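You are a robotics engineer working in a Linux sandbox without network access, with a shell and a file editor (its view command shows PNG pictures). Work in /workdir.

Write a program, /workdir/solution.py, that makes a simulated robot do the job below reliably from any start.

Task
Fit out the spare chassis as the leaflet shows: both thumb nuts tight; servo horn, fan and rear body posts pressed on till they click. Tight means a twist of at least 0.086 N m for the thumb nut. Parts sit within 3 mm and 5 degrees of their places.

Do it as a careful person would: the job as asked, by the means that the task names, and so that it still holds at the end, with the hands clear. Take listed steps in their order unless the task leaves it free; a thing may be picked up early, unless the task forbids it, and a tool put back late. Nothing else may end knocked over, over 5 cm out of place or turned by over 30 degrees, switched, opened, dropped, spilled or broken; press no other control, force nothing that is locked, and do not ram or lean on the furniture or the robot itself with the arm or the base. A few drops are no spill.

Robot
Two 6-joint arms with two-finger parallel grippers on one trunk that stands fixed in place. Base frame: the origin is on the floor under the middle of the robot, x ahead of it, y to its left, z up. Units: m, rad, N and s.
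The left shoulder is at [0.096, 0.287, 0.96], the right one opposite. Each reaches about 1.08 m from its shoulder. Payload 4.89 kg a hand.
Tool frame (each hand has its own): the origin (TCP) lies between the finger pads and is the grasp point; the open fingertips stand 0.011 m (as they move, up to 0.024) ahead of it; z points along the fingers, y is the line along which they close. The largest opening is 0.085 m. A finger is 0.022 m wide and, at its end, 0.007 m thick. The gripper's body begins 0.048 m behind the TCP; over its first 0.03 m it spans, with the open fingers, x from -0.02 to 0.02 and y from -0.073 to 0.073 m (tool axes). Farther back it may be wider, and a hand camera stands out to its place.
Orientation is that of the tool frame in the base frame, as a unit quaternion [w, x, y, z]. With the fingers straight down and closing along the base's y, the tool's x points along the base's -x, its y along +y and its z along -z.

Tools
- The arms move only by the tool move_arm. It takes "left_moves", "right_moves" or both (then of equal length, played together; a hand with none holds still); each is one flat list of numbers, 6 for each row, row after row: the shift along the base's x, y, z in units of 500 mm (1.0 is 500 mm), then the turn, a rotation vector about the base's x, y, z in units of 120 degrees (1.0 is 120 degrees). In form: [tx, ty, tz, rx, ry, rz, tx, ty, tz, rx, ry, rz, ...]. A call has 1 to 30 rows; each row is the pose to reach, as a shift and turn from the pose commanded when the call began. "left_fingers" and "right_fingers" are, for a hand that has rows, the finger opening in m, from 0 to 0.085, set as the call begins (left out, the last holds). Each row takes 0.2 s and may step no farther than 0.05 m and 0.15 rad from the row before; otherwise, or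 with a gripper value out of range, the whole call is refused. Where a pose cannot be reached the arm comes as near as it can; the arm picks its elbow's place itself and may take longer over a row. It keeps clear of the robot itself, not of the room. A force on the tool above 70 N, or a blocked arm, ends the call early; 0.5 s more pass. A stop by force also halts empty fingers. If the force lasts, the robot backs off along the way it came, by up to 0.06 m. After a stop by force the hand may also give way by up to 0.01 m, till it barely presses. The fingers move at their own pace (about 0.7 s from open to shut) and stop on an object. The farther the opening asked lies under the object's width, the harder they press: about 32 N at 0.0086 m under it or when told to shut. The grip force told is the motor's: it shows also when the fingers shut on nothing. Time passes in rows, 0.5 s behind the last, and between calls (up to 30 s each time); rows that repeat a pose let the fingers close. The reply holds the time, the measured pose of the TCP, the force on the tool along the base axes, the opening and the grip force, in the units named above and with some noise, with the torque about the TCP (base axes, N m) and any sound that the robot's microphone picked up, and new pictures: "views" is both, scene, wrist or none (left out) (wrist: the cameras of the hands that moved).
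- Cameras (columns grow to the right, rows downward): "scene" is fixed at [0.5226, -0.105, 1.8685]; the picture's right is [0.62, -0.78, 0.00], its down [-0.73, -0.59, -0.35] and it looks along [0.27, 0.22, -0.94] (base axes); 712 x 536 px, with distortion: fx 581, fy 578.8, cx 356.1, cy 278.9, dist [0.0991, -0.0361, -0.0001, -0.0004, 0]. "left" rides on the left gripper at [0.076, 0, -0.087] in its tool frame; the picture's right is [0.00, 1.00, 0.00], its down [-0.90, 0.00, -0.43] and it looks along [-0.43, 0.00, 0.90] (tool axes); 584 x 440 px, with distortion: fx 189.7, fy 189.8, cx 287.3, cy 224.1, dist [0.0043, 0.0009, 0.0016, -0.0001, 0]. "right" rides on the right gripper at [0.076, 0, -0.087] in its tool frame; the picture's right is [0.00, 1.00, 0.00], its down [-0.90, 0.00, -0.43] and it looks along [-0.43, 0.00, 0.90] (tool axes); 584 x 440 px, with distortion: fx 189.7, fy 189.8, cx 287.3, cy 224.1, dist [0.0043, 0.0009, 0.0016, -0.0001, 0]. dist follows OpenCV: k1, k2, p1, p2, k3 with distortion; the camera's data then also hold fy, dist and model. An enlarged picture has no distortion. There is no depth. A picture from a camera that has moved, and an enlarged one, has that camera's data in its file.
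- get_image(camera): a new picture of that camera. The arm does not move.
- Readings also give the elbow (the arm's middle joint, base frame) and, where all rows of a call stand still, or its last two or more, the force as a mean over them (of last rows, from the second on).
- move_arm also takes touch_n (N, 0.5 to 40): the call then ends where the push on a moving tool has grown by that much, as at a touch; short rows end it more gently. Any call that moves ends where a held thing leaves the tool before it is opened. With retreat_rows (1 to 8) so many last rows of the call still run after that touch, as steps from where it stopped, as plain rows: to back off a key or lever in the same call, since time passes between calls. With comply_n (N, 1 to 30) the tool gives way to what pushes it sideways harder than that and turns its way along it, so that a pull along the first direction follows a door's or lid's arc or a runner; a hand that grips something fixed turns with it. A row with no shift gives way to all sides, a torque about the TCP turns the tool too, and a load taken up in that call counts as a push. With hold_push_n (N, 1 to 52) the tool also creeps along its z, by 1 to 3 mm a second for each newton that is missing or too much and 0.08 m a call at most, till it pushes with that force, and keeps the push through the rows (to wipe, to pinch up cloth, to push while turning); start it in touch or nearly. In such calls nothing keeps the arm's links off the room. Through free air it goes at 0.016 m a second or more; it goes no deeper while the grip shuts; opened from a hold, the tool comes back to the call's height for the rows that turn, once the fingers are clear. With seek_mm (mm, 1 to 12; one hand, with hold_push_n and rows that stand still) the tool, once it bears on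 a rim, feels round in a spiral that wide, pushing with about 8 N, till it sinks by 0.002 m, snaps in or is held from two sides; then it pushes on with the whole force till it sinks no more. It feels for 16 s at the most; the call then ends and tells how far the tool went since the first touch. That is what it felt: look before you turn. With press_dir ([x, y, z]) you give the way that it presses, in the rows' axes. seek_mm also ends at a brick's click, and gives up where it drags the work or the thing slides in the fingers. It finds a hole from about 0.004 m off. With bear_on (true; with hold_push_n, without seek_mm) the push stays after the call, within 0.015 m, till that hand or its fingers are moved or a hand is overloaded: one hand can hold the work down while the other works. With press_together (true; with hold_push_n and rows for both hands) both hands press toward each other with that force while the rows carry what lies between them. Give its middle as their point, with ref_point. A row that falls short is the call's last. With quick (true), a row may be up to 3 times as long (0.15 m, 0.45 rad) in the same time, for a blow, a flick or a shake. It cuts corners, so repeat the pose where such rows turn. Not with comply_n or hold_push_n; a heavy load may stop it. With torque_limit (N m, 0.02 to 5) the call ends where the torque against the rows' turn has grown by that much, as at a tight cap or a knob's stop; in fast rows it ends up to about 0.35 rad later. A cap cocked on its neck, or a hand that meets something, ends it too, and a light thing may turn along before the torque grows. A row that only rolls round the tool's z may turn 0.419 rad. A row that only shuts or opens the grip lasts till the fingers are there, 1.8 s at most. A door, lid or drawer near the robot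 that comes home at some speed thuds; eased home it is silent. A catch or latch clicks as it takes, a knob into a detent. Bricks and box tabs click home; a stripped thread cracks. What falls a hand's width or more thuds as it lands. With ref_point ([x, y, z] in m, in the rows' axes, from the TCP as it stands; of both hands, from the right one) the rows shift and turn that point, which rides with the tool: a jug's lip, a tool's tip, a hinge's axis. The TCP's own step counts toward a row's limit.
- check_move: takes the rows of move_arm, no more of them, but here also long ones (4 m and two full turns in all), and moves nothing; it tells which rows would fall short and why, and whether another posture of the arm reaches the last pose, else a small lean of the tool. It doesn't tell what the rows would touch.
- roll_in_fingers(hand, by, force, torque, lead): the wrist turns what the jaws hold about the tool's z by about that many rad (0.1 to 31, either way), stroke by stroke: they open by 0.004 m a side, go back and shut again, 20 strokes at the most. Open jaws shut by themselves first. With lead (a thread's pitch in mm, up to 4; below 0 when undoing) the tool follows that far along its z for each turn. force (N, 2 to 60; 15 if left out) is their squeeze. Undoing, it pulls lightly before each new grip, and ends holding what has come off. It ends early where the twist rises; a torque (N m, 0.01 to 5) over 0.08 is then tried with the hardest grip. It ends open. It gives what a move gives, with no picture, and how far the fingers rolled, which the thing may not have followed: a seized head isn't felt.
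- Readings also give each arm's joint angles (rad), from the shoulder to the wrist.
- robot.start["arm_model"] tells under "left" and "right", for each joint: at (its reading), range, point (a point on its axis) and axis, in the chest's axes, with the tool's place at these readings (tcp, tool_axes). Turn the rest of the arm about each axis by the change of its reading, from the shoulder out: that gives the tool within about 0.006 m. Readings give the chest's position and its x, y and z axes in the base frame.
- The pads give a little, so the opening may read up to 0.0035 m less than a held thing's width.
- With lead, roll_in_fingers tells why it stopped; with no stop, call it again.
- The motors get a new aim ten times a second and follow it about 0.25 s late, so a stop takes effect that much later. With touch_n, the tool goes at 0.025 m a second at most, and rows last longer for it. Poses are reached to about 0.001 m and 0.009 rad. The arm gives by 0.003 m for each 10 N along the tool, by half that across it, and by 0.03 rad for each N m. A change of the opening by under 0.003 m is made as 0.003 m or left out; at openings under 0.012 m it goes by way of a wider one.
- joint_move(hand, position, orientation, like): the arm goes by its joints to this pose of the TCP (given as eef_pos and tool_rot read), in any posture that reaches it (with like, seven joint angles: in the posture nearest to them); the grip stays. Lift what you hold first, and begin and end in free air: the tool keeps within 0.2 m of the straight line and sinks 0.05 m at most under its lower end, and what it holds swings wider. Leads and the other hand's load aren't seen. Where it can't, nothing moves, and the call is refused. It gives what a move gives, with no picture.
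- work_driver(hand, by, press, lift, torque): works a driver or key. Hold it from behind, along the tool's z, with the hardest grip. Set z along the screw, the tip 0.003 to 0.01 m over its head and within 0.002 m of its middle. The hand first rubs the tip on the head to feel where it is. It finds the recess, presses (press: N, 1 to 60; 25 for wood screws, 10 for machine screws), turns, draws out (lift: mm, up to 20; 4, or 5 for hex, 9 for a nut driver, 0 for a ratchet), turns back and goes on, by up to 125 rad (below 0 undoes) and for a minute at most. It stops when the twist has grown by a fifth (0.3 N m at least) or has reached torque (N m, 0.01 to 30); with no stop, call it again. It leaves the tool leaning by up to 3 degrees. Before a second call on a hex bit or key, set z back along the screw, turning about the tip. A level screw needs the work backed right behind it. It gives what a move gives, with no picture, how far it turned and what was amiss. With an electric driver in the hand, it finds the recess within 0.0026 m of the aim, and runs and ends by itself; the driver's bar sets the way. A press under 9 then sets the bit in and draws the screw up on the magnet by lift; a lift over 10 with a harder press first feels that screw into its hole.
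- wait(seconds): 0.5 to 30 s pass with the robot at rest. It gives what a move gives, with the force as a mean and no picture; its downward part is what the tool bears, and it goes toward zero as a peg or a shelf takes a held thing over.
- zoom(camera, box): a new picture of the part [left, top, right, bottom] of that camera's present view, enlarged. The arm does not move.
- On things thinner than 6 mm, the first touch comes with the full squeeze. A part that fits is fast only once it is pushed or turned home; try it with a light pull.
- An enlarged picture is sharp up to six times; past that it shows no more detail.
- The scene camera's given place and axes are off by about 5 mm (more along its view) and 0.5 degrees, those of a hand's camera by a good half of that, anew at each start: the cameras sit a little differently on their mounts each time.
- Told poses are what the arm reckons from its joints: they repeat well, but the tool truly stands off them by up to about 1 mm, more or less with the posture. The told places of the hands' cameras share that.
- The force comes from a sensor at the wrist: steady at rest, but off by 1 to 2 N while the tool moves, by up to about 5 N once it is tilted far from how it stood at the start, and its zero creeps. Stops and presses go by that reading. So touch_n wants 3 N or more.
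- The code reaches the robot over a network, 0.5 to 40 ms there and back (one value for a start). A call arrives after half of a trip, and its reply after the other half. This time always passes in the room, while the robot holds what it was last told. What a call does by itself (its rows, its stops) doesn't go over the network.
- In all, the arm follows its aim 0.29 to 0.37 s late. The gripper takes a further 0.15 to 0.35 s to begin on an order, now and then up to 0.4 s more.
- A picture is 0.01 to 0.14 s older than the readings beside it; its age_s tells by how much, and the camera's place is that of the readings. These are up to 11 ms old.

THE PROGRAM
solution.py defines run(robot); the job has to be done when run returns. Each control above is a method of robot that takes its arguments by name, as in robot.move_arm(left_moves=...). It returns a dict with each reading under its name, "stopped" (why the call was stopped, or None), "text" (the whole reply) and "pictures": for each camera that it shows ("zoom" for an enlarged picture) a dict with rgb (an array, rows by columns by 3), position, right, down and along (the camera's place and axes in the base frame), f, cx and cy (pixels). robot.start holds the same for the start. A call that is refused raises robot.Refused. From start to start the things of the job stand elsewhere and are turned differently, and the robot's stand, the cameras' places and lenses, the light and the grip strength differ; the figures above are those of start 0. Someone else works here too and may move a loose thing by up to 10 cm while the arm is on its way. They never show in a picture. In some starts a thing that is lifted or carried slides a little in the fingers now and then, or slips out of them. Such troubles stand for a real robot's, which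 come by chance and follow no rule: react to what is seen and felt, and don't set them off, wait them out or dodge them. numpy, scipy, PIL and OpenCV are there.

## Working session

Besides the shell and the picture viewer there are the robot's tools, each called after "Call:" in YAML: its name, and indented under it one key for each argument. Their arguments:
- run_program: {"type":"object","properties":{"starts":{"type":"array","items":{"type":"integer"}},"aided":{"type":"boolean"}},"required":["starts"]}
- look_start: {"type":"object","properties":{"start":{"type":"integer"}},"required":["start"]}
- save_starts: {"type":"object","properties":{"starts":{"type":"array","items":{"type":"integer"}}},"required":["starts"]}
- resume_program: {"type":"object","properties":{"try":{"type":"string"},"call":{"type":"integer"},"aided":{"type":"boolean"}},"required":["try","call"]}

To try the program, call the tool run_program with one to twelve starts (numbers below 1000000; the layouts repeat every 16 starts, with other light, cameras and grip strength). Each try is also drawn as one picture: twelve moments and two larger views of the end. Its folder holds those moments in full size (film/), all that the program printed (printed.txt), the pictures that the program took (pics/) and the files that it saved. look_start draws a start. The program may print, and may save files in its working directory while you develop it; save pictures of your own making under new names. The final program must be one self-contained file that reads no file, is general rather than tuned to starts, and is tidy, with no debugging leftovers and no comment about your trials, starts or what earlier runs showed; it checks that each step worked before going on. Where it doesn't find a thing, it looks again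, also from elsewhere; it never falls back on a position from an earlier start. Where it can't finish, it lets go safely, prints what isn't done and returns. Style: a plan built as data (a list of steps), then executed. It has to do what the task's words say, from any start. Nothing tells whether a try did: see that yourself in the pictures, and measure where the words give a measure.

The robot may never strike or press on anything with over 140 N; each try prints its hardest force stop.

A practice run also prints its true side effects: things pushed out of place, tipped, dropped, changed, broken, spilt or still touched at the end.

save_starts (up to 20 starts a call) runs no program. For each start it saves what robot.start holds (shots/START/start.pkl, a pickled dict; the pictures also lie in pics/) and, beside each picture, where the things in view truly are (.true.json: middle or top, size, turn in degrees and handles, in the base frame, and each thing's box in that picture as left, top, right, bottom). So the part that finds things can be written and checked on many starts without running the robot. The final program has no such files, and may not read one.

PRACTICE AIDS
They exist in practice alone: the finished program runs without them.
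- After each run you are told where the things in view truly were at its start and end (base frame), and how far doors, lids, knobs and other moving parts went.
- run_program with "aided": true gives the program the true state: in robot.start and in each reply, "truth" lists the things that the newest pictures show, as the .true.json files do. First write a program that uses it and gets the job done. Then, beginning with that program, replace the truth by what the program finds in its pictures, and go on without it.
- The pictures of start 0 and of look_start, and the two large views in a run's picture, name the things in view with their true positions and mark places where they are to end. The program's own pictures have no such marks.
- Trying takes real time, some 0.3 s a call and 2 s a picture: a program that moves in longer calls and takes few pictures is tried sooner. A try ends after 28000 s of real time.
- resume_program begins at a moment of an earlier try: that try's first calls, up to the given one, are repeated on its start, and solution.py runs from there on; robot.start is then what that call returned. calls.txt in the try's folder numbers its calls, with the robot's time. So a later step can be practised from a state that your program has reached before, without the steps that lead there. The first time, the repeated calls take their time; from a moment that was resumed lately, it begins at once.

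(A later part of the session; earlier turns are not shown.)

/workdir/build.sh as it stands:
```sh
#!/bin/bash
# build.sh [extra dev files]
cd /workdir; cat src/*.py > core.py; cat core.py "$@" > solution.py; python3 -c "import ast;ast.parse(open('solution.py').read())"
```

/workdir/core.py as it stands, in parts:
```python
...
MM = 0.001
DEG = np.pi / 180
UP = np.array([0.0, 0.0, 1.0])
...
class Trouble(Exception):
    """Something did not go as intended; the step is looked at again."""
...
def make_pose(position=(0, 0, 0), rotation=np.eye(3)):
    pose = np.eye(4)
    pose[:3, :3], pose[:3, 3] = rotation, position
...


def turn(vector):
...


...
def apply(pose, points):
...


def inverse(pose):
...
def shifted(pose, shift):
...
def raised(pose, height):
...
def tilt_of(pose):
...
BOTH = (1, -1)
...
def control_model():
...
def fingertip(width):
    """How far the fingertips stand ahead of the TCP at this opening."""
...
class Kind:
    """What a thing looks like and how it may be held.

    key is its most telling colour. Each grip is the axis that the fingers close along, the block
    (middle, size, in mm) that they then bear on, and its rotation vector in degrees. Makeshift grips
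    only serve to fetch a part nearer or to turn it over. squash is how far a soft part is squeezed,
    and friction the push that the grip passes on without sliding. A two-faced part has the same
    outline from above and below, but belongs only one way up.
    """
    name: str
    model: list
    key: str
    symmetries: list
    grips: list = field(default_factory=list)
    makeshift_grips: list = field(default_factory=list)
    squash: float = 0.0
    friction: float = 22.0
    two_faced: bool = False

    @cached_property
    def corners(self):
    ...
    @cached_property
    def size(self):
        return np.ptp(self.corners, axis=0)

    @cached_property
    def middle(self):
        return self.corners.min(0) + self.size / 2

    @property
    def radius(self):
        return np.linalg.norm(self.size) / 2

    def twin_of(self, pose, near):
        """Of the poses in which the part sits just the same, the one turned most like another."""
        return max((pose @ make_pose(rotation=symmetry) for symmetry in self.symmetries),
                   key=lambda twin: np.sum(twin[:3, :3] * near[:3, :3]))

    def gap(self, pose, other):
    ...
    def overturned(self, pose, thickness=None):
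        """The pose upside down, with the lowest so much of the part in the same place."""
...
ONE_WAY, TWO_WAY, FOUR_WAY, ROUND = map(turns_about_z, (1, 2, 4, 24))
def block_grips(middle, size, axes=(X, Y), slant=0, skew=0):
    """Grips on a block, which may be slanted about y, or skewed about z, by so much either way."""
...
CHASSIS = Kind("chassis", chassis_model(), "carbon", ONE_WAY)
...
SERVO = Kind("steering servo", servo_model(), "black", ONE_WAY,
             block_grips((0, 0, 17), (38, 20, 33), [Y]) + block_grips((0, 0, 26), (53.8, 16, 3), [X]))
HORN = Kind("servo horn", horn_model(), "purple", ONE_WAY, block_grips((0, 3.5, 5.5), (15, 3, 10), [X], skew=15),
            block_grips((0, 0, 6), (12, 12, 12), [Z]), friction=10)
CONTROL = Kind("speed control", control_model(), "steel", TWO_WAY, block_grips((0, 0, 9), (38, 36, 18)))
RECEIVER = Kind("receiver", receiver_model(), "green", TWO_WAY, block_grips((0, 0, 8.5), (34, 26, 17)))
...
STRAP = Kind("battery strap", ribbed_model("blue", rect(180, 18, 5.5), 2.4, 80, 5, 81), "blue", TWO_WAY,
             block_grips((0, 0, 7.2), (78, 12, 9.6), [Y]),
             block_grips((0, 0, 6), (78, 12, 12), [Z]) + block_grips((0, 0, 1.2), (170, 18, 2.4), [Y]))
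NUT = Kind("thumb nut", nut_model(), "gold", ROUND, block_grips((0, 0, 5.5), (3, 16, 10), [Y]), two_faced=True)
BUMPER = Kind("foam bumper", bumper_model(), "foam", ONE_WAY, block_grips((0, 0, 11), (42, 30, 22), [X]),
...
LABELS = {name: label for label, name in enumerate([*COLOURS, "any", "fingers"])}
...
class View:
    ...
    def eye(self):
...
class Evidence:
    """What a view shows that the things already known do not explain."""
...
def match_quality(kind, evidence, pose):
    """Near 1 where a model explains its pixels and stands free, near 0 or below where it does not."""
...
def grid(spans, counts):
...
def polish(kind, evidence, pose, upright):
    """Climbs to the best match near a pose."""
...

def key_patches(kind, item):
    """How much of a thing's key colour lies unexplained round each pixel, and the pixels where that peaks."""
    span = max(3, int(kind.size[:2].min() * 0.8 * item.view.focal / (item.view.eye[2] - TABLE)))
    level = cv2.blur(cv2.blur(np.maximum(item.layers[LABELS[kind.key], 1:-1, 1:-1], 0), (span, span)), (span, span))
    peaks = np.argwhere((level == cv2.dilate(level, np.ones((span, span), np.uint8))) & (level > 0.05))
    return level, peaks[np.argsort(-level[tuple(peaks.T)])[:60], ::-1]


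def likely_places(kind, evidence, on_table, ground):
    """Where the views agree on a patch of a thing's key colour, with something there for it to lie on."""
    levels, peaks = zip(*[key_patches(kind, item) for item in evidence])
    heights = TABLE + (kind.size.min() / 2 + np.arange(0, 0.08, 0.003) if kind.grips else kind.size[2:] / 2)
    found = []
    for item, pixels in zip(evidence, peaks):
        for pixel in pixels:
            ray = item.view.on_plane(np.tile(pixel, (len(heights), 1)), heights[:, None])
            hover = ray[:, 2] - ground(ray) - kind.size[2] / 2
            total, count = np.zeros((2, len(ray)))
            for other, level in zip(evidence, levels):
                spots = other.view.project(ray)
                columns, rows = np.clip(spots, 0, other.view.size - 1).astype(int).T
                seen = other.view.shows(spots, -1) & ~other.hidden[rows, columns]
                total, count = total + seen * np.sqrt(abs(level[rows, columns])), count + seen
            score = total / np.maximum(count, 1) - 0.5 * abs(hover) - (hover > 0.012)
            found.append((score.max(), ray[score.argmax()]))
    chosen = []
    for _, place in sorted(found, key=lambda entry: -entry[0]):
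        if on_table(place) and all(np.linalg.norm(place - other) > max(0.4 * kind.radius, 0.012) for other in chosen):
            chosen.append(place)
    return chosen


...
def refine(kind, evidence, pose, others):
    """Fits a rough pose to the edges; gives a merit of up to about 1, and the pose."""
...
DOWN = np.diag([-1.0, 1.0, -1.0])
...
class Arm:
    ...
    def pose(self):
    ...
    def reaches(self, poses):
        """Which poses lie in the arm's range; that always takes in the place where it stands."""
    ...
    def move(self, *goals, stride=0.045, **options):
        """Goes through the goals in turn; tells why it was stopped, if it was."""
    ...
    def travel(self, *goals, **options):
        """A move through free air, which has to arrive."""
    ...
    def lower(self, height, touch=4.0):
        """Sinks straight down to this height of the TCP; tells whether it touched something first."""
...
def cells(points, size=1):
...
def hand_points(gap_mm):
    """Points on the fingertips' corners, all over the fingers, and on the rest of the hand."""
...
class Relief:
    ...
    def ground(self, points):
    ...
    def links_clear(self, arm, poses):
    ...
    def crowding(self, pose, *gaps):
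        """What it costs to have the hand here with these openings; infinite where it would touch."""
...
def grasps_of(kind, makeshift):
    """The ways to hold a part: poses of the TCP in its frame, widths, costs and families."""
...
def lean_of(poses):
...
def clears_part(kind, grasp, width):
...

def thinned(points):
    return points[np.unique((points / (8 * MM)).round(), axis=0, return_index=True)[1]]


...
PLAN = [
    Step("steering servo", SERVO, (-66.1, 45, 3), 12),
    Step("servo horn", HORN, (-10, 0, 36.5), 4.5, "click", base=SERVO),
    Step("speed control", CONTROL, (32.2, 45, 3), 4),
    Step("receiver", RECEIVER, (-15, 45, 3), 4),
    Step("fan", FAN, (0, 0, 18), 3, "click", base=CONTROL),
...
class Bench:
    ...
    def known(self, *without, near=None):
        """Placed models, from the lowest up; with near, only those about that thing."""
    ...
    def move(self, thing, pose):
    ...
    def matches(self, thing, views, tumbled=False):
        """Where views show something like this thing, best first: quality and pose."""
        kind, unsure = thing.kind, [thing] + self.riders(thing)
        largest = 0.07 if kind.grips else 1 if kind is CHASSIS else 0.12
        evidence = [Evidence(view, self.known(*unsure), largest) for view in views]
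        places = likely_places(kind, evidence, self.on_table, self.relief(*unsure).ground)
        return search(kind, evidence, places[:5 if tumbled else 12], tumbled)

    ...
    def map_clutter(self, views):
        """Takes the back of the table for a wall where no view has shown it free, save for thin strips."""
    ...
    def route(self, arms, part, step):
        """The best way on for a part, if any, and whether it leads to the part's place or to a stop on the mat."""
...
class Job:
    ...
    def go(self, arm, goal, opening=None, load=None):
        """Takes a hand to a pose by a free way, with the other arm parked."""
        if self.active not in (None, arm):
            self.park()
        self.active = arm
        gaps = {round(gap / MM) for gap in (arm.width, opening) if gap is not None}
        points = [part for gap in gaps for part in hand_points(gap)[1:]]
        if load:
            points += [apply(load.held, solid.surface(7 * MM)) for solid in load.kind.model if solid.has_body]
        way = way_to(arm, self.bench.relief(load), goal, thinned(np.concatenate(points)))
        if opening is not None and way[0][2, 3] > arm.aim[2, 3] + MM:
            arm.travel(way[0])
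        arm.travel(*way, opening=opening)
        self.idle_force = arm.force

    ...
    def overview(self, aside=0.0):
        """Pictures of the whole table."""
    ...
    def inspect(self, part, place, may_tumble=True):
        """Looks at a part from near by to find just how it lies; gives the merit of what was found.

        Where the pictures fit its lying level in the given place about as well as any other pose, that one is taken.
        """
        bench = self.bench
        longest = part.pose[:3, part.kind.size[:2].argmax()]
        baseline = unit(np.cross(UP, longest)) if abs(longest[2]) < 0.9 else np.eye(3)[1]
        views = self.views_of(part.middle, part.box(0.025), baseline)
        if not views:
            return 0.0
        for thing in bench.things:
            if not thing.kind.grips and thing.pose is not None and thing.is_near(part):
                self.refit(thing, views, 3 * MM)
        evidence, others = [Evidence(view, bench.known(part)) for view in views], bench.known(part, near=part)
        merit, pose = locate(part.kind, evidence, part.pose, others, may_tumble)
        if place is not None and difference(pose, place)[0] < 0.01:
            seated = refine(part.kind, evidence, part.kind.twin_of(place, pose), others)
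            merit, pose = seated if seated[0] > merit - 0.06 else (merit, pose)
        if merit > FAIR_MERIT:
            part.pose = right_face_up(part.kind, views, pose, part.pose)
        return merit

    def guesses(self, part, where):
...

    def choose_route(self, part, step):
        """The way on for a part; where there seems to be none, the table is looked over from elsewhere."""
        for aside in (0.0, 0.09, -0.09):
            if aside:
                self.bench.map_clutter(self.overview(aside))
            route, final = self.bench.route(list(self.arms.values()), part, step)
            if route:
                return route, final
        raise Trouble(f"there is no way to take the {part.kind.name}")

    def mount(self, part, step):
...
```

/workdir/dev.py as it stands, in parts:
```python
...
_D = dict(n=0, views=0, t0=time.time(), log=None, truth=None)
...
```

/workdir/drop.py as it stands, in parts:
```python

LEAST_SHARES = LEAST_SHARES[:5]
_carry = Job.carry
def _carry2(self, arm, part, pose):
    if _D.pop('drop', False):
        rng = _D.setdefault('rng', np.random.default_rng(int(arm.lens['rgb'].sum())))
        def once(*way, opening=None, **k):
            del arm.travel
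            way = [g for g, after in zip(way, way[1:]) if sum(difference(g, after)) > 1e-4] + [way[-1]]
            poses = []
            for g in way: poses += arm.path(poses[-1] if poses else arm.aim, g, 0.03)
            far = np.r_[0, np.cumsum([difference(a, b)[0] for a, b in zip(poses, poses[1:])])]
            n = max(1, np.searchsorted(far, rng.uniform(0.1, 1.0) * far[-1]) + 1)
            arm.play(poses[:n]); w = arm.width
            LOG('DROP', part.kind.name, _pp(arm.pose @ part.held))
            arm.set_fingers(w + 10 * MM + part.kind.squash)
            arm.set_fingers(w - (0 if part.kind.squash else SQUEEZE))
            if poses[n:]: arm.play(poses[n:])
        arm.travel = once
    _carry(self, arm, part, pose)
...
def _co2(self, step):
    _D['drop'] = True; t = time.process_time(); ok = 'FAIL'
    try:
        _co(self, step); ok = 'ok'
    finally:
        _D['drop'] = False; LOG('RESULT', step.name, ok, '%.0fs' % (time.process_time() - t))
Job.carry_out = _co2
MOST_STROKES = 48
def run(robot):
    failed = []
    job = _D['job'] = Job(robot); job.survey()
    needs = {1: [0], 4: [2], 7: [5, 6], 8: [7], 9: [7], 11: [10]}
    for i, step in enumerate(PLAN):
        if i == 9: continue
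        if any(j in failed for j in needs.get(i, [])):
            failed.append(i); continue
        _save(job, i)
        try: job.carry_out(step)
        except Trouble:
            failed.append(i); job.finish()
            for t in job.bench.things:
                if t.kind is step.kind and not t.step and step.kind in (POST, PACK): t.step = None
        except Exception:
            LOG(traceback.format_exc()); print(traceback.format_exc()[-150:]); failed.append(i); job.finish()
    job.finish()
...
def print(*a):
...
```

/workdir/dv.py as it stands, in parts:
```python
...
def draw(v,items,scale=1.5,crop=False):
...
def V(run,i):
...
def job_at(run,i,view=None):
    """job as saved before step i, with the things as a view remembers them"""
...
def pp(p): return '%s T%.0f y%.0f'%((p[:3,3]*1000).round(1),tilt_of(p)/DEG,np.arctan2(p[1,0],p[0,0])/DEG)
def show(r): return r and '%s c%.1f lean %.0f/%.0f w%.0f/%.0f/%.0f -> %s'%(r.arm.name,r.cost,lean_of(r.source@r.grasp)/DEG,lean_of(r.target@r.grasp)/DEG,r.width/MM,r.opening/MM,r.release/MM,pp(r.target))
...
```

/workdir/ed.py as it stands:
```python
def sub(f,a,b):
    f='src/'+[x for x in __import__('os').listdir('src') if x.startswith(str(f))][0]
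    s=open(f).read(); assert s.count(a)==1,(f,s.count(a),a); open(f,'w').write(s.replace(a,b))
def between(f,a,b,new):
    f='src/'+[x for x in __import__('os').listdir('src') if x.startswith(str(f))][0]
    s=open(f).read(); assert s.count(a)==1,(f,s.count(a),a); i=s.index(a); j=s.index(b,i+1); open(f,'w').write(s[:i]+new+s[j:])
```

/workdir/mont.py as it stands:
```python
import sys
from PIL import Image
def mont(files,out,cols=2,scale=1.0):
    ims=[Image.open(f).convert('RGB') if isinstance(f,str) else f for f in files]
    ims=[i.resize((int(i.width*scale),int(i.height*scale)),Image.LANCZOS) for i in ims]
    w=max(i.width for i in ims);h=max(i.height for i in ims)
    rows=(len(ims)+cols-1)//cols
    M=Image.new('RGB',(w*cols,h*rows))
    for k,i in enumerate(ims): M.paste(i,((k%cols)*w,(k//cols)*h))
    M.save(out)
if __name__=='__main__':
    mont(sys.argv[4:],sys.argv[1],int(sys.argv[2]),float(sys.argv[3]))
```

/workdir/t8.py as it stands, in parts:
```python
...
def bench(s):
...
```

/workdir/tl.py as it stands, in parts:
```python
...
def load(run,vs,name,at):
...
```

View /tmp/m.png

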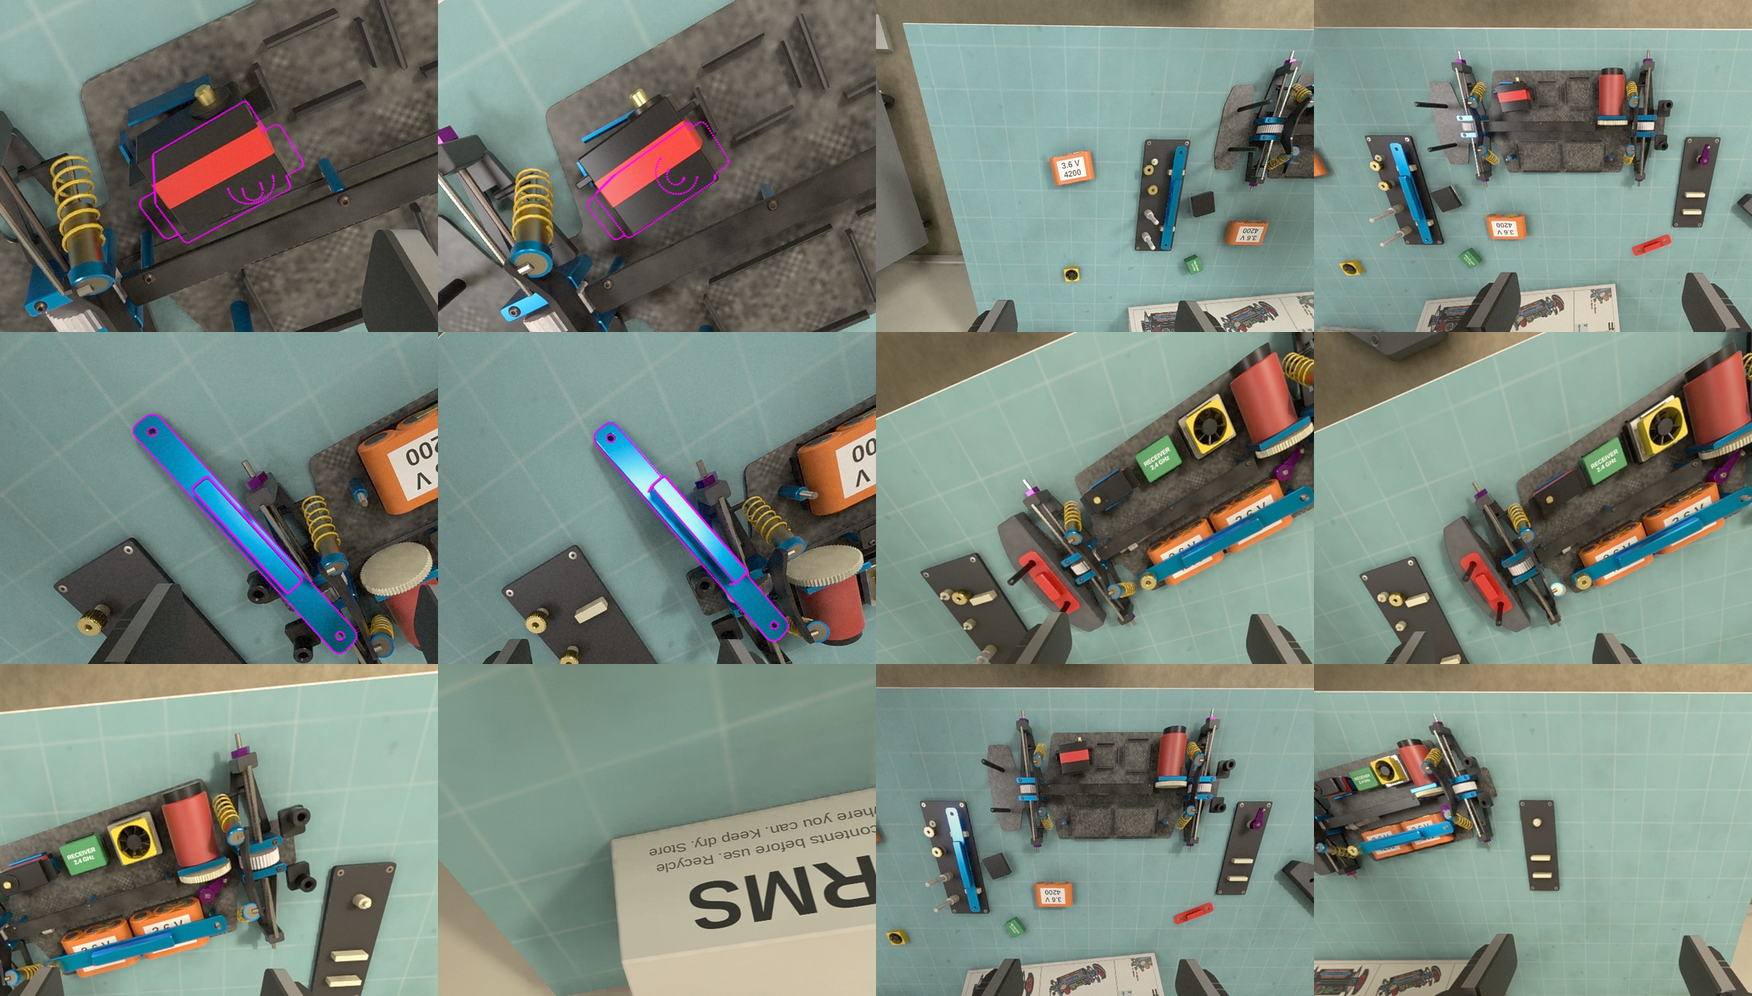

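```bash
cd /workdir && export OMP_NUM_THREADS=1 && cp -r src old/src_9 && python3 - <<'E'
from ed import *
sub('20','''             block_grips((0, 0, 17), (38, 20, 33), [Y]) + block_grips((0, 0, 26), (53.8, 16, 3), [X]))''',
'''             block_grips((0, 0, 17), (38, 20, 33), [Y]) + block_grips((0, 0, 26), (53.8, 16, 3), [X]),
             block_grips((9, 0, 16.9), (20, 20, 33.8), [Z]))''')
sub('20','''            block_grips((0, 0, 6), (12, 12, 12), [Z]), friction=10)''',
'''            block_grips((0, 0, 6), (12, 12, 12), [Z]) + block_grips((0, -8.75, 8), (4, 32.5, 4), [Y])
            + [grip for skew in (0, 30, 55) for grip in block_grips((0, 0, 5.5), (15, 3, 10), [X], skew=skew)], friction=10)''')
sub('20','''             block_grips((0, 0, 6), (78, 12, 12), [Z]) + block_grips((0, 0, 1.2), (170, 18, 2.4), [Y]))''',
'''             block_grips((0, 0, 6), (78, 12, 12), [Z]) + block_grips((0, 0, 1.2), (170, 18, 2.4), [Y])
             + [grip for s in BOTH for grip in block_grips((55 * s, 0, 1.2), (50, 18, 2.4), [Y])])''')
E
./build.sh; cat > t38.py <<'E'
from dv import *
import time
def case(s,i,view,kind,pose=None):
    job=job_at('041_start%d'%s,i,view);b=job.bench
    part=next(t for t in b.things if t.kind is kind and not t.step)
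    if pose is not None: part.pose=pose(part.pose)
    t=time.time();r,f=b.route(list(job.arms.values()),part,PLAN[i])
    print(s,kind.name,pp(part.pose),'->',show(r),f,'%.0fs'%(time.time()-t),flush=True)
    if r: print('   grasp',(r.grasp[:3,3]*1000).round(1),'closing',r.grasp[:3,1].round(2),'along',r.grasp[:3,2].round(2))
    return job,part,r
if __name__=='__main__':
  if sys.argv[1]=='a':
    case(1,1,48,HORN);case(6,1,34,HORN);case(9,1,54,HORN);case(9,1,54,HORN,lambda p:HORN.overturned(p,.012));case(3,1,65,HORN);case(3,1,57,HORN)
  else:
    case(9,7,225,STRAP);case(2,0,29,SERVO);case(2,0,29,SERVO,lambda p:p@make_pose(UP*.035,turn([0,np.pi,0])))
E
python3 t38.py a > /tmp/a.txt & python3 t38.py b > /tmp/b.txt; wait; cat /tmp/a.txt /tmp/b.txt
```

```text
1 servo horn [737.8 364.2 745. ] T20 y-140 -> None False 25s
6 servo horn [675.8 313.6 750.5] T91 y95 -> None False 1s
9 servo horn [845.  252.4 742.6] T10 y-73 -> None False 0s
9 servo horn [842.9 253.  754.4] T170 y-73 -> None False 1s
3 servo horn [795.6 468.4 749.8] T180 y-68 -> left c4.1 lean 30/26 w15/27/23 -> [920.  470.  757.7] T135 y-150 False 7s
   grasp [ -4.4  -3.1 -19.7] closing [-0.57  0.82  0.  ] along [0.41 0.29 0.87]
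3 servo horn [783.4 462.5 751.5] T159 y-60 -> left c4.5 lean 44/40 w15/20/23 -> [700. 330. 765.] T90 y-105 False 3s
   grasp [  4.7  17.6 -15.9] closing [-0.97  0.26  0.  ] along [-0.21 -0.77  0.61]
9 battery strap [752.6  13.2 765.1] T30 y14 -> right c3.1 lean 25/0 w18/30/26 -> [679.2 127.1 763.2] T15 y75 False 38s
   grasp [-49.1   0.   23.4] closing [0. 1. 0.] along [-0.26  0.   -0.97]
2 steering servo [673.7 118.8 747.5] T0 y-82 -> left c1.0 lean 0/0 w20/28/28 -> [660.6 113.  743.6] T0 y90 True 4s
   grasp [ 0.   0.  41.8] closing [0. 1. 0.] along [ 0.  0. -1.]
2 steering servo [673.7 118.8 782.5] T180 y98 -> right c2.1 lean 0/45 w20/28/28 -> [660.  -70.  775.7] T135 y0 False 27s
   grasp [ 0.   0.  -7.8] closing [ 0. -1.  0.] along [-0.  0.  1.]
```

```bash
cd /workdir && export OMP_NUM_THREADS=1 && cat > t39.py <<'E'
from t38 import *
def probe(s,i,view,kind,pose=None):
    job=job_at('041_start%d'%s,i,view);b=job.bench
    part=next(t for t in b.things if t.kind is kind and not t.step)
    if pose is not None: part.pose=pose(part.pose)
    relief=b.relief(part);poses,widths,costs,fam=grasps_of(kind,True)
    hands=part.pose@poses
    ok=np.flatnonzero((lean_of(hands)<62*DEG)&(abs(hands[:,2,1])<np.sin(50*DEG)))
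    print(s,pp(inverse(b.chassis.pose)@part.pose),len(poses),len(ok))
    res=[]
    for g in ok:
        tips=apply(hands[g],hand_points(round(widths[g]/MM))[0])
        if (relief.widened[1][cells(tips)]-tips[:,2]).max()>.004: continue
        pts=apply(hands[g],np.concatenate([hand_points(round(w/MM))[1] for w in (widths[g],widths[g]+.004)]))
        pen=relief.widened[1][cells(pts)]-pts[:,2]
        res.append((pen.max(),(pen>0).sum(),g,apply(inverse(b.chassis.pose),pts[pen.argmax()])))
    res.sort(key=lambda r:r[0]);n=0
    for p,c,g,w in res:
        if clears_part(kind,poses[g],widths[g]):
            print('   pen %.1f n%d w%.0f lean %.0f'%(p*1000,c,widths[g]*1000,lean_of(hands[g])/DEG),'closing',(b.chassis.pose[:3,:3].T@hands[g][:3,1]).round(2),'at',(w*1000).round(0),[a.reaches(hands[g]) for a in job.arms.values()]);n+=1
            if n>3:break
if sys.argv[1]=='a':
    probe(1,1,48,HORN);probe(6,1,34,HORN);probe(9,1,54,HORN,lambda p:HORN.overturned(p,.012))
else:
    for v in range(25,45):
        p=[p for n,p,h,s in V('041_start2',v).things if 'servo' in n][0]
        if p is not None and abs(tilt_of(p)/DEG-90)<3: break
    case(2,0,v,SERVO);case(2,0,v,SERVO,lambda p:p@make_pose(UP*.035,turn([0,np.pi,0])))
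    probe(2,0,v,SERVO,lambda p:p@make_pose(UP*.035,turn([0,np.pi,0])))
E
python3 t39.py a > /tmp/a.txt & python3 t39.py b > /tmp/b.txt; wait; cat /tmp/a.txt /tmp/b.txt
```

```text
1 [ 78.2 -24.3   5.1] T20 y116 50274 14856
   pen 6.0 n70 w15 lean 25 closing [-0.04 -1.    0.01] at [57. -1. 23.] [np.False_, np.True_]
   pen 6.6 n121 w15 lean 25 closing [-0.04 -1.    0.01] at [63.  0. 36.] [np.False_, np.True_]
   pen 7.0 n117 w15 lean 25 closing [ 0.04  1.   -0.01] at [54. -7. 22.] [np.False_, np.True_]
   pen 7.5 n64 w15 lean 33 closing [ 0.04  1.   -0.01] at [ 79. -44.  19.] [np.False_, np.True_]
6 [-73.1  18.2  10.3] T91 y177 50274 7298
   pen 18.4 n750 w15 lean 49 closing [-0.9  -0.06  0.44] at [-56.   8.  10.] [np.True_, np.True_]
   pen 20.8 n1038 w15 lean 56 closing [ 0.9   0.06 -0.44] at [-57.   8.   8.] [np.True_, np.False_]
   pen 20.8 n1057 w15 lean 56 closing [-0.9  -0.06  0.44] at [-57.   8.   8.] [np.True_, np.True_]
   pen 21.3 n1024 w15 lean 56 closing [-0.9  -0.06  0.44] at [-57.   8.   7.] [np.True_, np.True_]
9 [-92.5  27.8  14.3] T170 y19 50274 15332
   pen 48.8 n2506 w15 lean 59 closing [-0.94 -0.32 -0.09] at [-113.   25.   14.] [np.False_, np.False_]
   pen 48.8 n2506 w15 lean 59 closing [-0.94 -0.32 -0.09] at [-113.   24.   13.] [np.False_, np.False_]
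   pen 48.9 n2516 w15 lean 59 closing [-0.94 -0.32 -0.09] at [-114.   22.   12.] [np.False_, np.False_]
   pen 49.0 n2474 w15 lean 59 closing [0.94 0.32 0.09] at [-113.   24.   13.] [np.False_, np.False_]
2 steering servo [684.7 121.1 765. ] T89 y-83 -> right c4.6 lean 1/1 w34/39/42 -> [660. -70. 750.] T89 y-165 False 61s
   grasp [ 9.  22.3 16.9] closing [0. 0. 1.] along [ 0. -1.  0.]
2 steering servo [650.  116.8 765.5] T91 y97 -> left c8.4 lean 31/60 w54/59/62 -> [840. 170. 740.] T0 y-15 False 4s
   grasp [ 0.  19.9 37.5] closing [-1.  0.  0.] along [ 0.   -0.87 -0.5 ]
2 [-62.2  55.8  25.4] T91 y7 50074 9006
   pen -15.0 n0 w34 lean 45 closing [ 0.11 -0.99 -0.01] at [-51.  57.  30.] [np.False_, np.True_]
   pen -14.9 n0 w34 lean 45 closing [ 0.11 -0.99 -0.01] at [-51.  57.  30.] [np.False_, np.True_]
   pen -14.8 n0 w34 lean 30 closing [ 0.11 -0.99 -0.01] at [-46.   8.  44.] [np.True_, np.True_]
   pen -14.8 n0 w34 lean 30 closing [-0.11  0.99  0.01] at [-46.   8.  44.] [np.True_, np.True_]
```

```bash
cd /workdir && export OMP_NUM_THREADS=1 && python3 - <<'E'
from ed import *
sub('20','''    key is its most telling colour. Each grip''','''    keys are its most telling colours, from above and from other sides. Each grip''')
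sub('20','''    key: str\n''','''    keys: str\n''')
sub('20','''control_model(), "steel", TWO_WAY''','''control_model(), "steel black", TWO_WAY''')
sub('35','''def key_patches(kind, item):
    """How much of a thing's key colour lies unexplained round each pixel, and the pixels where that peaks."""''',
'''def key_patches(kind, item, tumbled):
    """How much of a thing's key colour lies unexplained round each pixel, and the pixels where that peaks."""
    layer = item.layers[[LABELS[key] for key in kind.keys.split()[:1 + tumbled]], 1:-1, 1:-1].max(0)''')
sub('35','''np.maximum(item.layers[LABELS[kind.key], 1:-1, 1:-1], 0)''','''np.maximum(layer, 0)''')
sub('35','''def likely_places(kind, evidence, on_table, ground):''','''def likely_places(kind, evidence, tumbled, on_table, ground):''')
sub('35','''key_patches(kind, item) for item''','''key_patches(kind, item, tumbled) for item''')
sub('60','''likely_places(kind, evidence, self.on_table,''','''likely_places(kind, evidence, tumbled, self.on_table,''')
E
sed -n '/^class Solid/,/^def /p' src/10_geo.py; ./build.sh; cat > t40.py <<'E'
from dv import *
run='041_start2'
if sys.argv[1]=='a':
    job=job_at(run,2,131);b=job.bench
    c=next(t for t in b.things if t.kind is CONTROL)
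    for ids in ((131,132,133),(148,149,150),(151,152,153)):
        print(ids,' | '.join('%.2f %s'%(q,pp(p)) for q,p in b.matches(c,[V(run,i) for i in ids],True)[:4]))
else:
    job=job_at(run,0,29);b=job.bench
    s=next(t for t in b.things if t.kind is SERVO)
    for v in range(25,45):
        p=[p for n,p,h,s_ in V(run,v).things if 'servo' in n][0]
        if p is not None and abs(tilt_of(p)/DEG-90)<3: break
    for ids in ((23,24),(27,28)):
        vs=[V(run,i) for i in ids];ev=[Evidence(v,b.known(s)) for v in vs];ims=[]
        for ax in (None,0,1,2):
            g=p if ax is None else p@make_pose(UP*.0175,turn(np.eye(3)[ax]*np.pi))@make_pose(-UP*.0175)
            m,q=refine(SERVO,ev,g,b.known(s));g2=polish(SERVO,ev,g,False)[1];m2,q2=refine(SERVO,ev,g2,b.known(s))
            print(ids,ax,'%.2f q%.2f'%(m,match_quality(SERVO,ev,q)),pp(q),'| polished %.2f'%m2,pp(q2));ims.append(draw(vs[0],[(SERVO.model,q)],1,True))
    mont(ims,'/tmp/m.png',4,1)
E
python3 t40.py a > /tmp/a.txt & python3 t40.py b > /tmp/b.txt; wait; cat /tmp/a.txt /tmp/b.txt
```

```text
class Solid:
    """A convex piece of a model; one without thickness is a mark on an upward face.

    Only the outlines of exact pieces are matched to edges in pictures. A tint merely colours
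    a part of a piece that has no colour of its own.
    """

    def __init__(self, colour, corners_mm, exact=True, tint=False):
        self.colour, self.exact = colour, exact and not tint
        self.corners = np.asarray(corners_mm, float) * MM
        self.is_mark = np.ptp(self.corners[:, 2]) == 0
        self.has_body = not (self.is_mark or tint)

    @cached_property
    def planes(self):
        planes = ConvexHull(self.corners).equations
        return planes[np.unique(planes.round(6), axis=0, return_index=True)[1]]

    def contains(self, points, margin=0.0):
        return (points @ self.planes[:, :3].T + self.planes[:, 3] < margin).all(1)

    def hides(self, points, eye, margin):
        """Which points have this solid between them and the eye."""
        near = points @ self.planes[:, :3].T + self.planes[:, 3] - margin
        far = self.planes[:, :3] @ eye + self.planes[:, 3] - margin
        crossing = near / np.where(near == far, 1, near - far)
        enters = np.where((near > 0) & (far <= 0), crossing, 0).max(1)
        leaves = np.where((near <= 0) & (far > 0), crossing, 1).min(1)
        return (enters < leaves) & ~((near > 0) & (far > 0)).any(1)

    def depths(self, eye, rays, margin):
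        """How far along each ray from the eye the solid begins; infinite where it is missed."""
        slopes = rays @ self.planes[:, :3].T
        crossing = (margin - self.planes[:, 3] - self.planes[:, :3] @ eye) / np.where(slopes == 0, 1e-9, slopes)
        enters, leaves = np.where(slopes < 0, crossing, 0).max(1), np.where(slopes < 0, np.inf, crossing).min(1)
        return np.where(enters < leaves, enters, np.inf)

    def surface(self, spacing):
        """Points all over the surface, about this far apart."""
        points = []
        for a, b, c in self.corners[ConvexHull(self.corners).simplices]:
            count = int(max(map(np.linalg.norm, (b - a, c - a, c - b))) / spacing * 2) + 2
            u, v = np.mgrid[0:1:count * 1j, 0:1:count * 1j].reshape(2, -1, 1)
            points.append((a + u * (b - a) + v * (c - a))[(u + v)[:, 0] < 1.001])
        points = np.concatenate([self.corners] + points)
        return points[np.unique((points / spacing).round(), axis=0, return_index=True)[1]]


def rough(colour, corners_mm):
(131, 132, 133) 0.69 [825.5 -24.4 764.4] T162 y16
(148, 149, 150) 0.72 [825.6 -25.8 765.2] T159 y22
(151, 152, 153) 0.67 [823.5 -25.  761.5] T173 y21
(23, 24) None 0.63 q0.55 [685.5 120.8 764.7] T93 y-83 | polished 0.62 [685.3 121.1 765.3] T93 y-83
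(23, 24) 0 0.49 q0.38 [651.2 116.6 766.2] T92 y-82 | polished 0.46 [650.8 116.8 767.8] T95 y-82
(23, 24) 1 0.49 q0.38 [651.2 116.7 766.2] T92 y98 | polished 0.50 [651.2 116.7 766.2] T92 y98
(23, 24) 2 0.56 q0.49 [684.8 121.  765. ] T89 y97 | polished 0.54 [686.3 120.7 768.6] T105 y97
(27, 28) None 0.66 q0.50 [684.8 121.2 765.2] T90 y-83 | polished 0.64 [684.8 120.9 765.9] T91 y-83
(27, 28) 0 0.48 q0.38 [650.9 116.9 766.6] T92 y-83 | polished 0.43 [651.3 115.7 762.3] T83 y-79
(27, 28) 1 0.50 q0.40 [650.9 117.  766.6] T92 y97 | polished 0.44 [650.2 117.  764.8] T83 y97
(27, 28) 2 0.60 q0.45 [684.6 121.2 765.7] T90 y97 | polished 0.60 [684.6 121.2 765.7] T90 y97
```

View /tmp/m.png

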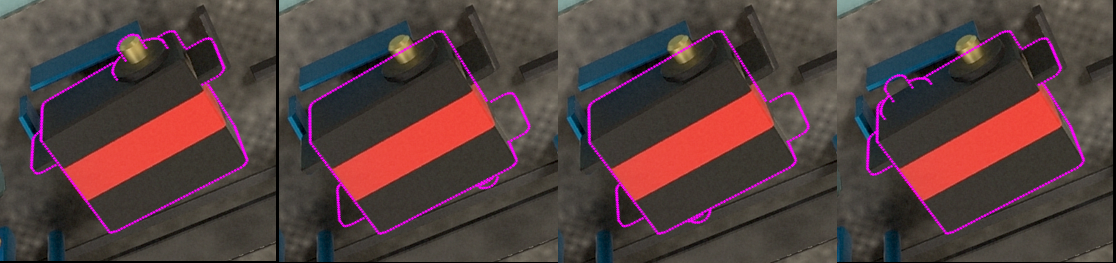

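```bash
cd /workdir && export OMP_NUM_THREADS=1 && python3 - <<'E'
from ed import *
sub('20','''    @property
    def radius(self):''','''    @cached_property
    def surface(self):
        return np.concatenate([solid.surface(5 * MM) for solid in self.model if solid.has_body])

    @property
    def radius(self):''')
sub('70','''            points += [apply(load.held, solid.surface(7 * MM)) for solid in load.kind.model if solid.has_body]''',
'''            points.append(apply(load.held, load.kind.surface))''')
sub('70','''            merit, pose = seated if seated[0] > merit - 0.06 else (merit, pose)
''','''            merit, pose = seated if seated[0] > merit - 0.06 else (merit, pose)
        points = apply(pose, part.kind.surface)
        floating = (points[:, 2] - bench.relief(part).ground(points)).min() > 8 * MM
        merit -= 0.2 * floating
''')
sub('50','''def thinned(points):''','''def way_to_rake(arms, relief, part):
    """How shut fingertips, pressed on a part in a tight spot, draw it to a more open one: arm, pose and shift; or None."""
    points, body = apply(part.pose, part.kind.surface), apply(part.pose, part.kind.model[0].corners)
    top = np.r_[body.mean(0)[:2], body[:, 2].max()]
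    leans = sorted(grid((24 * DEG, 24 * DEG, 0), (5, 5, 1)), key=np.linalg.norm)
    hands = [make_pose(top - rotation[:, Z] * fingertip(0), rotation)
             for lean in leans for yaw in turns_about_z(24) for rotation in [yaw @ turn(lean) @ DOWN]]
    starts = [(arm, hand) for hand in hands if relief.crowding(hand, 0) < np.inf
              for arm in arms if arm.reaches(hand) and arm.reaches(raised(hand, 0.08))]
    closeness = cv2.GaussianBlur(relief.widened[1], (0, 0), 16)
    tracks = []
    for heading in turns_about_z(32):
        track = np.outer(np.arange(0, 0.065, 0.005), heading[:, X])
        blocked = np.mean(points[:, 2] + 2 * MM < relief.widened[1][cells(points + track[:, None])], 1)
        tracks += [track[:count] for count in range(3, np.cumprod(blocked < blocked[0] + 0.06).sum() + 1)]
    for track in sorted(tracks, key=lambda track: closeness[cells(top + track[-1])])[:60]:
        for arm, hand in starts[:150]:
            poses = [shifted(hand, shift) for shift in track[:0:-1]]
            if all(relief.crowding(pose, 0) < np.inf and arm.reaches(pose) and relief.links_clear(arm, pose) for pose in poses):
                return arm, hand, track[-1]
    return None


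def thinned(points):''')
sub('70','''    def choose_route(self, part, step):
        """The way on for a part; where there seems to be none, the table is looked over from elsewhere."""
        for aside in (0.0, 0.09, -0.09):
            if aside:
                self.bench.map_clutter(self.overview(aside))
            route, final = self.bench.route(list(self.arms.values()), part, step)
            if route:
                return route, final
        raise Trouble(f"there is no way to take the {part.kind.name}")
''','''    def rake(self, part):
        """Draws a part out of a tight spot with the shut fingertips, if they can get at it."""
        way = way_to_rake(self.arms.values(), self.bench.relief(part), part)
        if way:
            arm, hand, shift = way
            self.go(arm, raised(hand, 0.02), 0.0)
            if arm.lower(hand[2, 3] - 4 * MM, 3) and arm.pose[2, 3] < hand[2, 3] + 4 * MM:
                arm.move(shifted(arm.aim, shift), stride=3 * MM, touch_n=7)
                part.pose = shifted(part.pose, (arm.pose - hand)[:3, 3] * [1, 1, 0])
            arm.travel(raised(arm.aim, 0.05), stride=0.01)

    def choose_route(self, part, step):
        """The way on for a part. Failing one, a part by the chassis is raked out; else the table is looked over again."""
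        by_chassis = (abs(apply(inverse(self.bench.chassis.pose), part.middle) - CHASSIS.middle) < CHASSIS.size / 2 + 0.02).all()
        for aside in (0.0,) if by_chassis else (0.0, 0.09, -0.09):
            if aside:
                self.bench.map_clutter(self.overview(aside))
            route, final = self.bench.route(list(self.arms.values()), part, step)
            if route:
                return route, final
        self.rake(part)
        raise Trouble(f"there was no way to take the {part.kind.name} as it lay")
''')
E
./build.sh; cat > t41.py <<'E'
from t38 import *
def rk(s,i,view,kind,pose=None):
    job=job_at('041_start%d'%s,i,view);b=job.bench;C=inverse(b.chassis.pose);arms=list(job.arms.values())
    part=next(t for t in b.things if t.kind is kind and not t.step)
    if pose is not None: part.pose=pose(part.pose)
    for _ in range(3):
        t=time.time();w=way_to_rake(arms,b.relief(part),part)
        print(s,pp(C@part.pose),w and (w[0].name,'lean %.0f'%(lean_of(w[1])/DEG),(C[:3,:3]@w[2]*1000).round()),'%.0fs'%(time.time()-t),flush=True)
        if not w: break
        part.pose=shifted(part.pose,w[2]);t=time.time();r,f=b.route(arms,part,PLAN[i]);print('    ',show(r),f,'%.0fs'%(time.time()-t))
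        if r: break
if sys.argv[1]=='a': rk(1,1,48,HORN);rk(6,1,34,HORN)
else: rk(9,1,54,HORN);rk(9,1,54,HORN,lambda p:HORN.overturned(p,.012));rk(9,7,225,STRAP)
E
python3 t41.py a > /tmp/a.txt 2>&1 & python3 t41.py b > /tmp/b.txt 2>&1; wait; cat /tmp/a.txt /tmp/b.txt
```

```text
1 [ 78.2 -24.3   5.1] T20 y116 ('left', 'lean 12', array([-44., -41.,  -0.])) 1s
     left c2.0 lean 20/0 w15/27/23 -> [706.7 198.1 779.4] T0 y103 True 2s
6 [-73.1  18.2  10.3] T91 y177 None 1s
9 [-92.   29.9   2.5] T10 y19 None 1s
9 [-92.5  27.8  14.3] T170 y19 None 1s
9 [150.3 -55.5  24.9] T30 y105 ('right', 'lean 0', array([ 35., -49.,  -0.])) 1s
     left c1.1 lean 30/0 w12/24/20 -> [765.9 163.1 766.1] T0 y-92 True 2s
```

```bash
cd /workdir && export OMP_NUM_THREADS=1 && cat > t42.py <<'E'
from t38 import *
for s,i,view,pose in ((6,1,34,None),(9,1,54,lambda p:HORN.overturned(p,.012))):
    job=job_at('041_start%d'%s,i,view);b=job.bench;C=inverse(b.chassis.pose);arms=list(job.arms.values())
    part=next(t for t in b.things if t.kind is HORN)
    if pose is not None: part.pose=pose(part.pose)
    relief=b.relief(part)
    points, body = apply(part.pose, part.kind.surface), apply(part.pose, part.kind.model[0].corners)
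    top = np.r_[body.mean(0)[:2], body[:, 2].max()];print('top',(apply(C,top)*1000).round())
    res=[]
    for lean in grid((36 * DEG, 36 * DEG, 0), (7, 7, 1)):
      for yaw in turns_about_z(24):
        R=yaw@turn(lean)@DOWN;h=make_pose(top-R[:,Z]*fingertip(0),R)
        pts=apply(h,hand_points(0)[1]);pen=relief.widened[1][cells(pts)]-pts[:,2]
        res.append((pen.max(),(lean/DEG).round(),(C[:3,:3]@R[:,1]).round(2),(apply(C,pts[pen.argmax()])*1000).round(),relief.crowding(h,0)))
    for r in sorted(res,key=lambda r:r[0])[:5]: print('  %.1f'%(r[0]*1000),*r[1:])
    print(sum(r[4]<np.inf for r in res))
    for heading in turns_about_z(32):
        track = np.outer(np.arange(0, 0.065, 0.005), heading[:, X])
        blocked = np.mean(points[:, 2] + 2 * MM < relief.widened[1][cells(points + track[:, None])], 1)
        if (blocked[:3]<blocked[0]+.1).all(): print((C[:3,:3]@heading[:,X]).round(2),blocked.round(2))
E
python3 t42.py
```

```text
top [-74.  24.  18.]
  2.5 [-24.  24.   0.] [ 0.9   0.18 -0.4 ] [-72.   8.  26.] inf
  2.5 [-36.  12.   0.] [ 0.81 -0.06 -0.58] [-62.   8.  26.] inf
  2.6 [ 24. -24.   0.] [-0.9  -0.18  0.4 ] [-72.   8.  26.] inf
  2.7 [ 36. -12.   0.] [-0.81  0.06  0.58] [-63.   8.  26.] inf
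  2.9 [ 12. -24.   0.] [-0.97 -0.15  0.2 ] [-76.   8.  26.] inf
0
[-0.97 -0.24  0.  ] [0.   0.03 0.09 0.1  0.19 0.16 0.24 0.43 0.63 0.81 0.82 0.82 0.76]
[-0.91 -0.42  0.  ] [0.   0.03 0.03 0.04 0.17 0.33 0.45 0.57 0.74 0.9  0.89 0.96 0.76]
[-0.81 -0.59  0.  ] [0.   0.01 0.02 0.   0.28 0.4  0.64 0.85 0.92 0.83 0.87 0.89 0.88]
[-0.68 -0.74  0.  ] [0.   0.   0.   0.13 0.26 0.6  0.96 0.96 0.79 0.6  0.54 0.58 0.69]
[-0.52 -0.85  0.  ] [0.   0.   0.   0.16 0.52 0.9  0.92 0.73 0.55 0.24 0.25 0.42 0.63]
[-0.34 -0.94  0.  ] [0.   0.   0.01 0.24 0.62 1.   0.85 0.46 0.04 0.09 0.18 0.33 0.44]
[-0.15 -0.99  0.  ] [0.   0.   0.06 0.29 0.75 1.   0.81 0.44 0.   0.   0.09 0.17 0.19]
[ 0.04 -1.   -0.  ] [0.   0.   0.04 0.35 0.75 1.   0.79 0.36 0.   0.   0.03 0.02 0.04]
[ 0.24 -0.97 -0.  ] [0.   0.   0.04 0.27 0.7  1.   0.84 0.44 0.04 0.03 0.02 0.02 0.02]
[ 0.42 -0.91 -0.  ] [0.   0.   0.   0.2  0.58 1.   0.88 0.61 0.21 0.03 0.06 0.1  0.04]
[ 0.59 -0.81 -0.  ] [0.   0.   0.   0.15 0.45 0.78 1.   0.85 0.55 0.21 0.03 0.1  0.07]
[ 0.74 -0.68 -0.  ] [0.   0.   0.   0.07 0.2  0.52 0.81 1.   0.87 0.75 0.47 0.09 0.03]
[ 0.85 -0.52 -0.  ] [0.   0.   0.   0.   0.07 0.17 0.38 0.56 0.92 1.   0.98 0.85 0.7 ]
[ 0.94 -0.34 -0.  ] [0.   0.   0.   0.   0.   0.   0.11 0.15 0.22 0.37 0.52 0.62 0.84]
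[ 0.99 -0.15 -0.  ] [0. 0. 0. 0. 0. 0. 0. 0. 0. 0. 0. 0. 0.]
[ 1.    0.04 -0.  ] [0.   0.   0.   0.02 0.02 0.02 0.02 0.02 0.02 0.06 0.06 0.06 0.07]
[ 0.97  0.24 -0.  ] [0.   0.   0.07 0.27 0.29 0.4  0.37 0.43 0.38 0.29 0.21 0.17 0.1 ]
top [-92.  29.  15.]
  12.7 [-36.  36.   0.] [ 0.8  -0.23 -0.55] [-81.   6.  16.] inf
  13.6 [ 36. -36.   0.] [-0.8   0.23  0.55] [-81.   7.  15.] inf
  18.0 [-24.  36.   0.] [ 0.84  0.38 -0.38] [-86.  35.  19.] inf
  18.2 [-36.  24.   0.] [ 0.77 -0.28 -0.57] [-85.  34.  18.] inf
  18.2 [-24.  36.   0.] [ 0.72  0.59 -0.38] [-81.  34.  18.] inf
0
[-0.36 -0.93  0.  ] [0.2  0.17 0.22 0.28 0.48 0.65 0.76 0.62 0.64 0.53 0.61 0.72 0.84]
[-0.17 -0.99  0.  ] [0.2  0.15 0.15 0.24 0.46 0.62 0.66 0.53 0.36 0.26 0.24 0.37 0.53]
[ 0.03 -1.    0.  ] [0.2  0.18 0.12 0.2  0.42 0.54 0.66 0.52 0.38 0.33 0.25 0.17 0.  ]
[ 0.22 -0.98  0.  ] [0.2  0.18 0.11 0.1  0.3  0.53 0.7  0.57 0.42 0.36 0.28 0.2  0.12]
[ 0.41 -0.91  0.  ] [0.2  0.18 0.11 0.11 0.24 0.44 0.67 0.62 0.46 0.35 0.31 0.26 0.25]
[ 0.58 -0.82 -0.  ] [0.2  0.18 0.11 0.12 0.17 0.33 0.53 0.67 0.56 0.46 0.33 0.35 0.36]
[ 0.73 -0.69 -0.  ] [0.2  0.17 0.19 0.22 0.21 0.28 0.35 0.53 0.64 0.64 0.54 0.47 0.37]
[ 0.85 -0.53 -0.  ] [0.2  0.17 0.28 0.27 0.22 0.22 0.29 0.35 0.35 0.53 0.64 0.69 0.62]
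```

```bash
cd /workdir && export OMP_NUM_THREADS=1 && python3 - <<'E'
from ed import *
sub('50','''    leans = sorted(grid((24 * DEG, 24 * DEG, 0), (5, 5, 1)), key=np.linalg.norm)
    hands = [make_pose(top - rotation[:, Z] * fingertip(0), rotation)
             for lean in leans for yaw in turns_about_z(24) for rotation in [yaw @ turn(lean) @ DOWN]]
''','''    hands = [make_pose(top, yaw @ turn(lean) @ DOWN) @ make_pose((aside * MM, 0, -fingertip(0)))
             for lean in sorted(grid((12 * DEG, 36 * DEG, 0), (3, 7, 1))[:, [Y, X, Z]], key=np.linalg.norm)
             for aside in (0, 4, -4, 8, -8) for yaw in turns_about_z(24)]
''')
sub('50','''grid((12 * DEG, 36 * DEG, 0), (3, 7, 1))[:, [Y, X, Z]]''','''grid((36 * DEG, 24 * DEG, 0), (7, 5, 1))''')
E
./build.sh; python3 t41.py a > /tmp/a.txt 2>&1 & python3 t41.py b > /tmp/b.txt 2>&1; wait; cat /tmp/a.txt /tmp/b.txt
```

```text
1 [ 78.2 -24.3   5.1] T20 y116 ('left', 'lean 0', array([-44., -41.,  -0.])) 5s
     left c2.0 lean 20/0 w15/27/23 -> [706.7 198.1 779.4] T0 y103 True 3s
6 [-73.1  18.2  10.3] T91 y177 ('right', 'lean 24', array([55.,  2., -0.])) 4s
     None False 12s
6 [-18.1  20.5  10.2] T91 y177 ('left', 'lean 0', array([21., 56., -0.])) 4s
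     left c3.8 lean 40/38 w32/44/40 -> [780.2 310.1 741.8] T15 y-165 False 1s
9 [-92.   29.9   2.5] T10 y19 None 4s
9 [-92.5  27.8  14.3] T170 y19 None 4s
9 [150.3 -55.5  24.9] T30 y105 ('right', 'lean 0', array([ 35., -49.,  -0.])) 5s
     left c1.1 lean 30/0 w12/24/20 -> [765.9 163.1 766.1] T0 y-92 True 1s
```

```bash
cd /workdir && python3 - <<'E'
s=open('drop.py').read()
s=s.replace("LEAST_SHARES[:5]","LEAST_SHARES[:7]").replace("if i == 9: continue","if i not in STEPS: continue").replace("MOST_STROKES = 48","STEPS = (0, 1, 2, 7)")
s=s.replace("if _D.pop('drop', False):","if _D.get('drop', 0) > 0:\n        _D['drop'] -= 1").replace("_D['drop'] = True;","_D['drop'] = 1 + (step.kind is STRAP);")
s=s.replace("rng.uniform(0.1, 1.0)","rng.uniform(0.1 + 0.5 * (part.kind is STRAP), 1.0)")
open('drop.py','w').write(s)
E
./build.sh dev.py drop.py && python3 -c "import solution"
```

```text
(no output)
```

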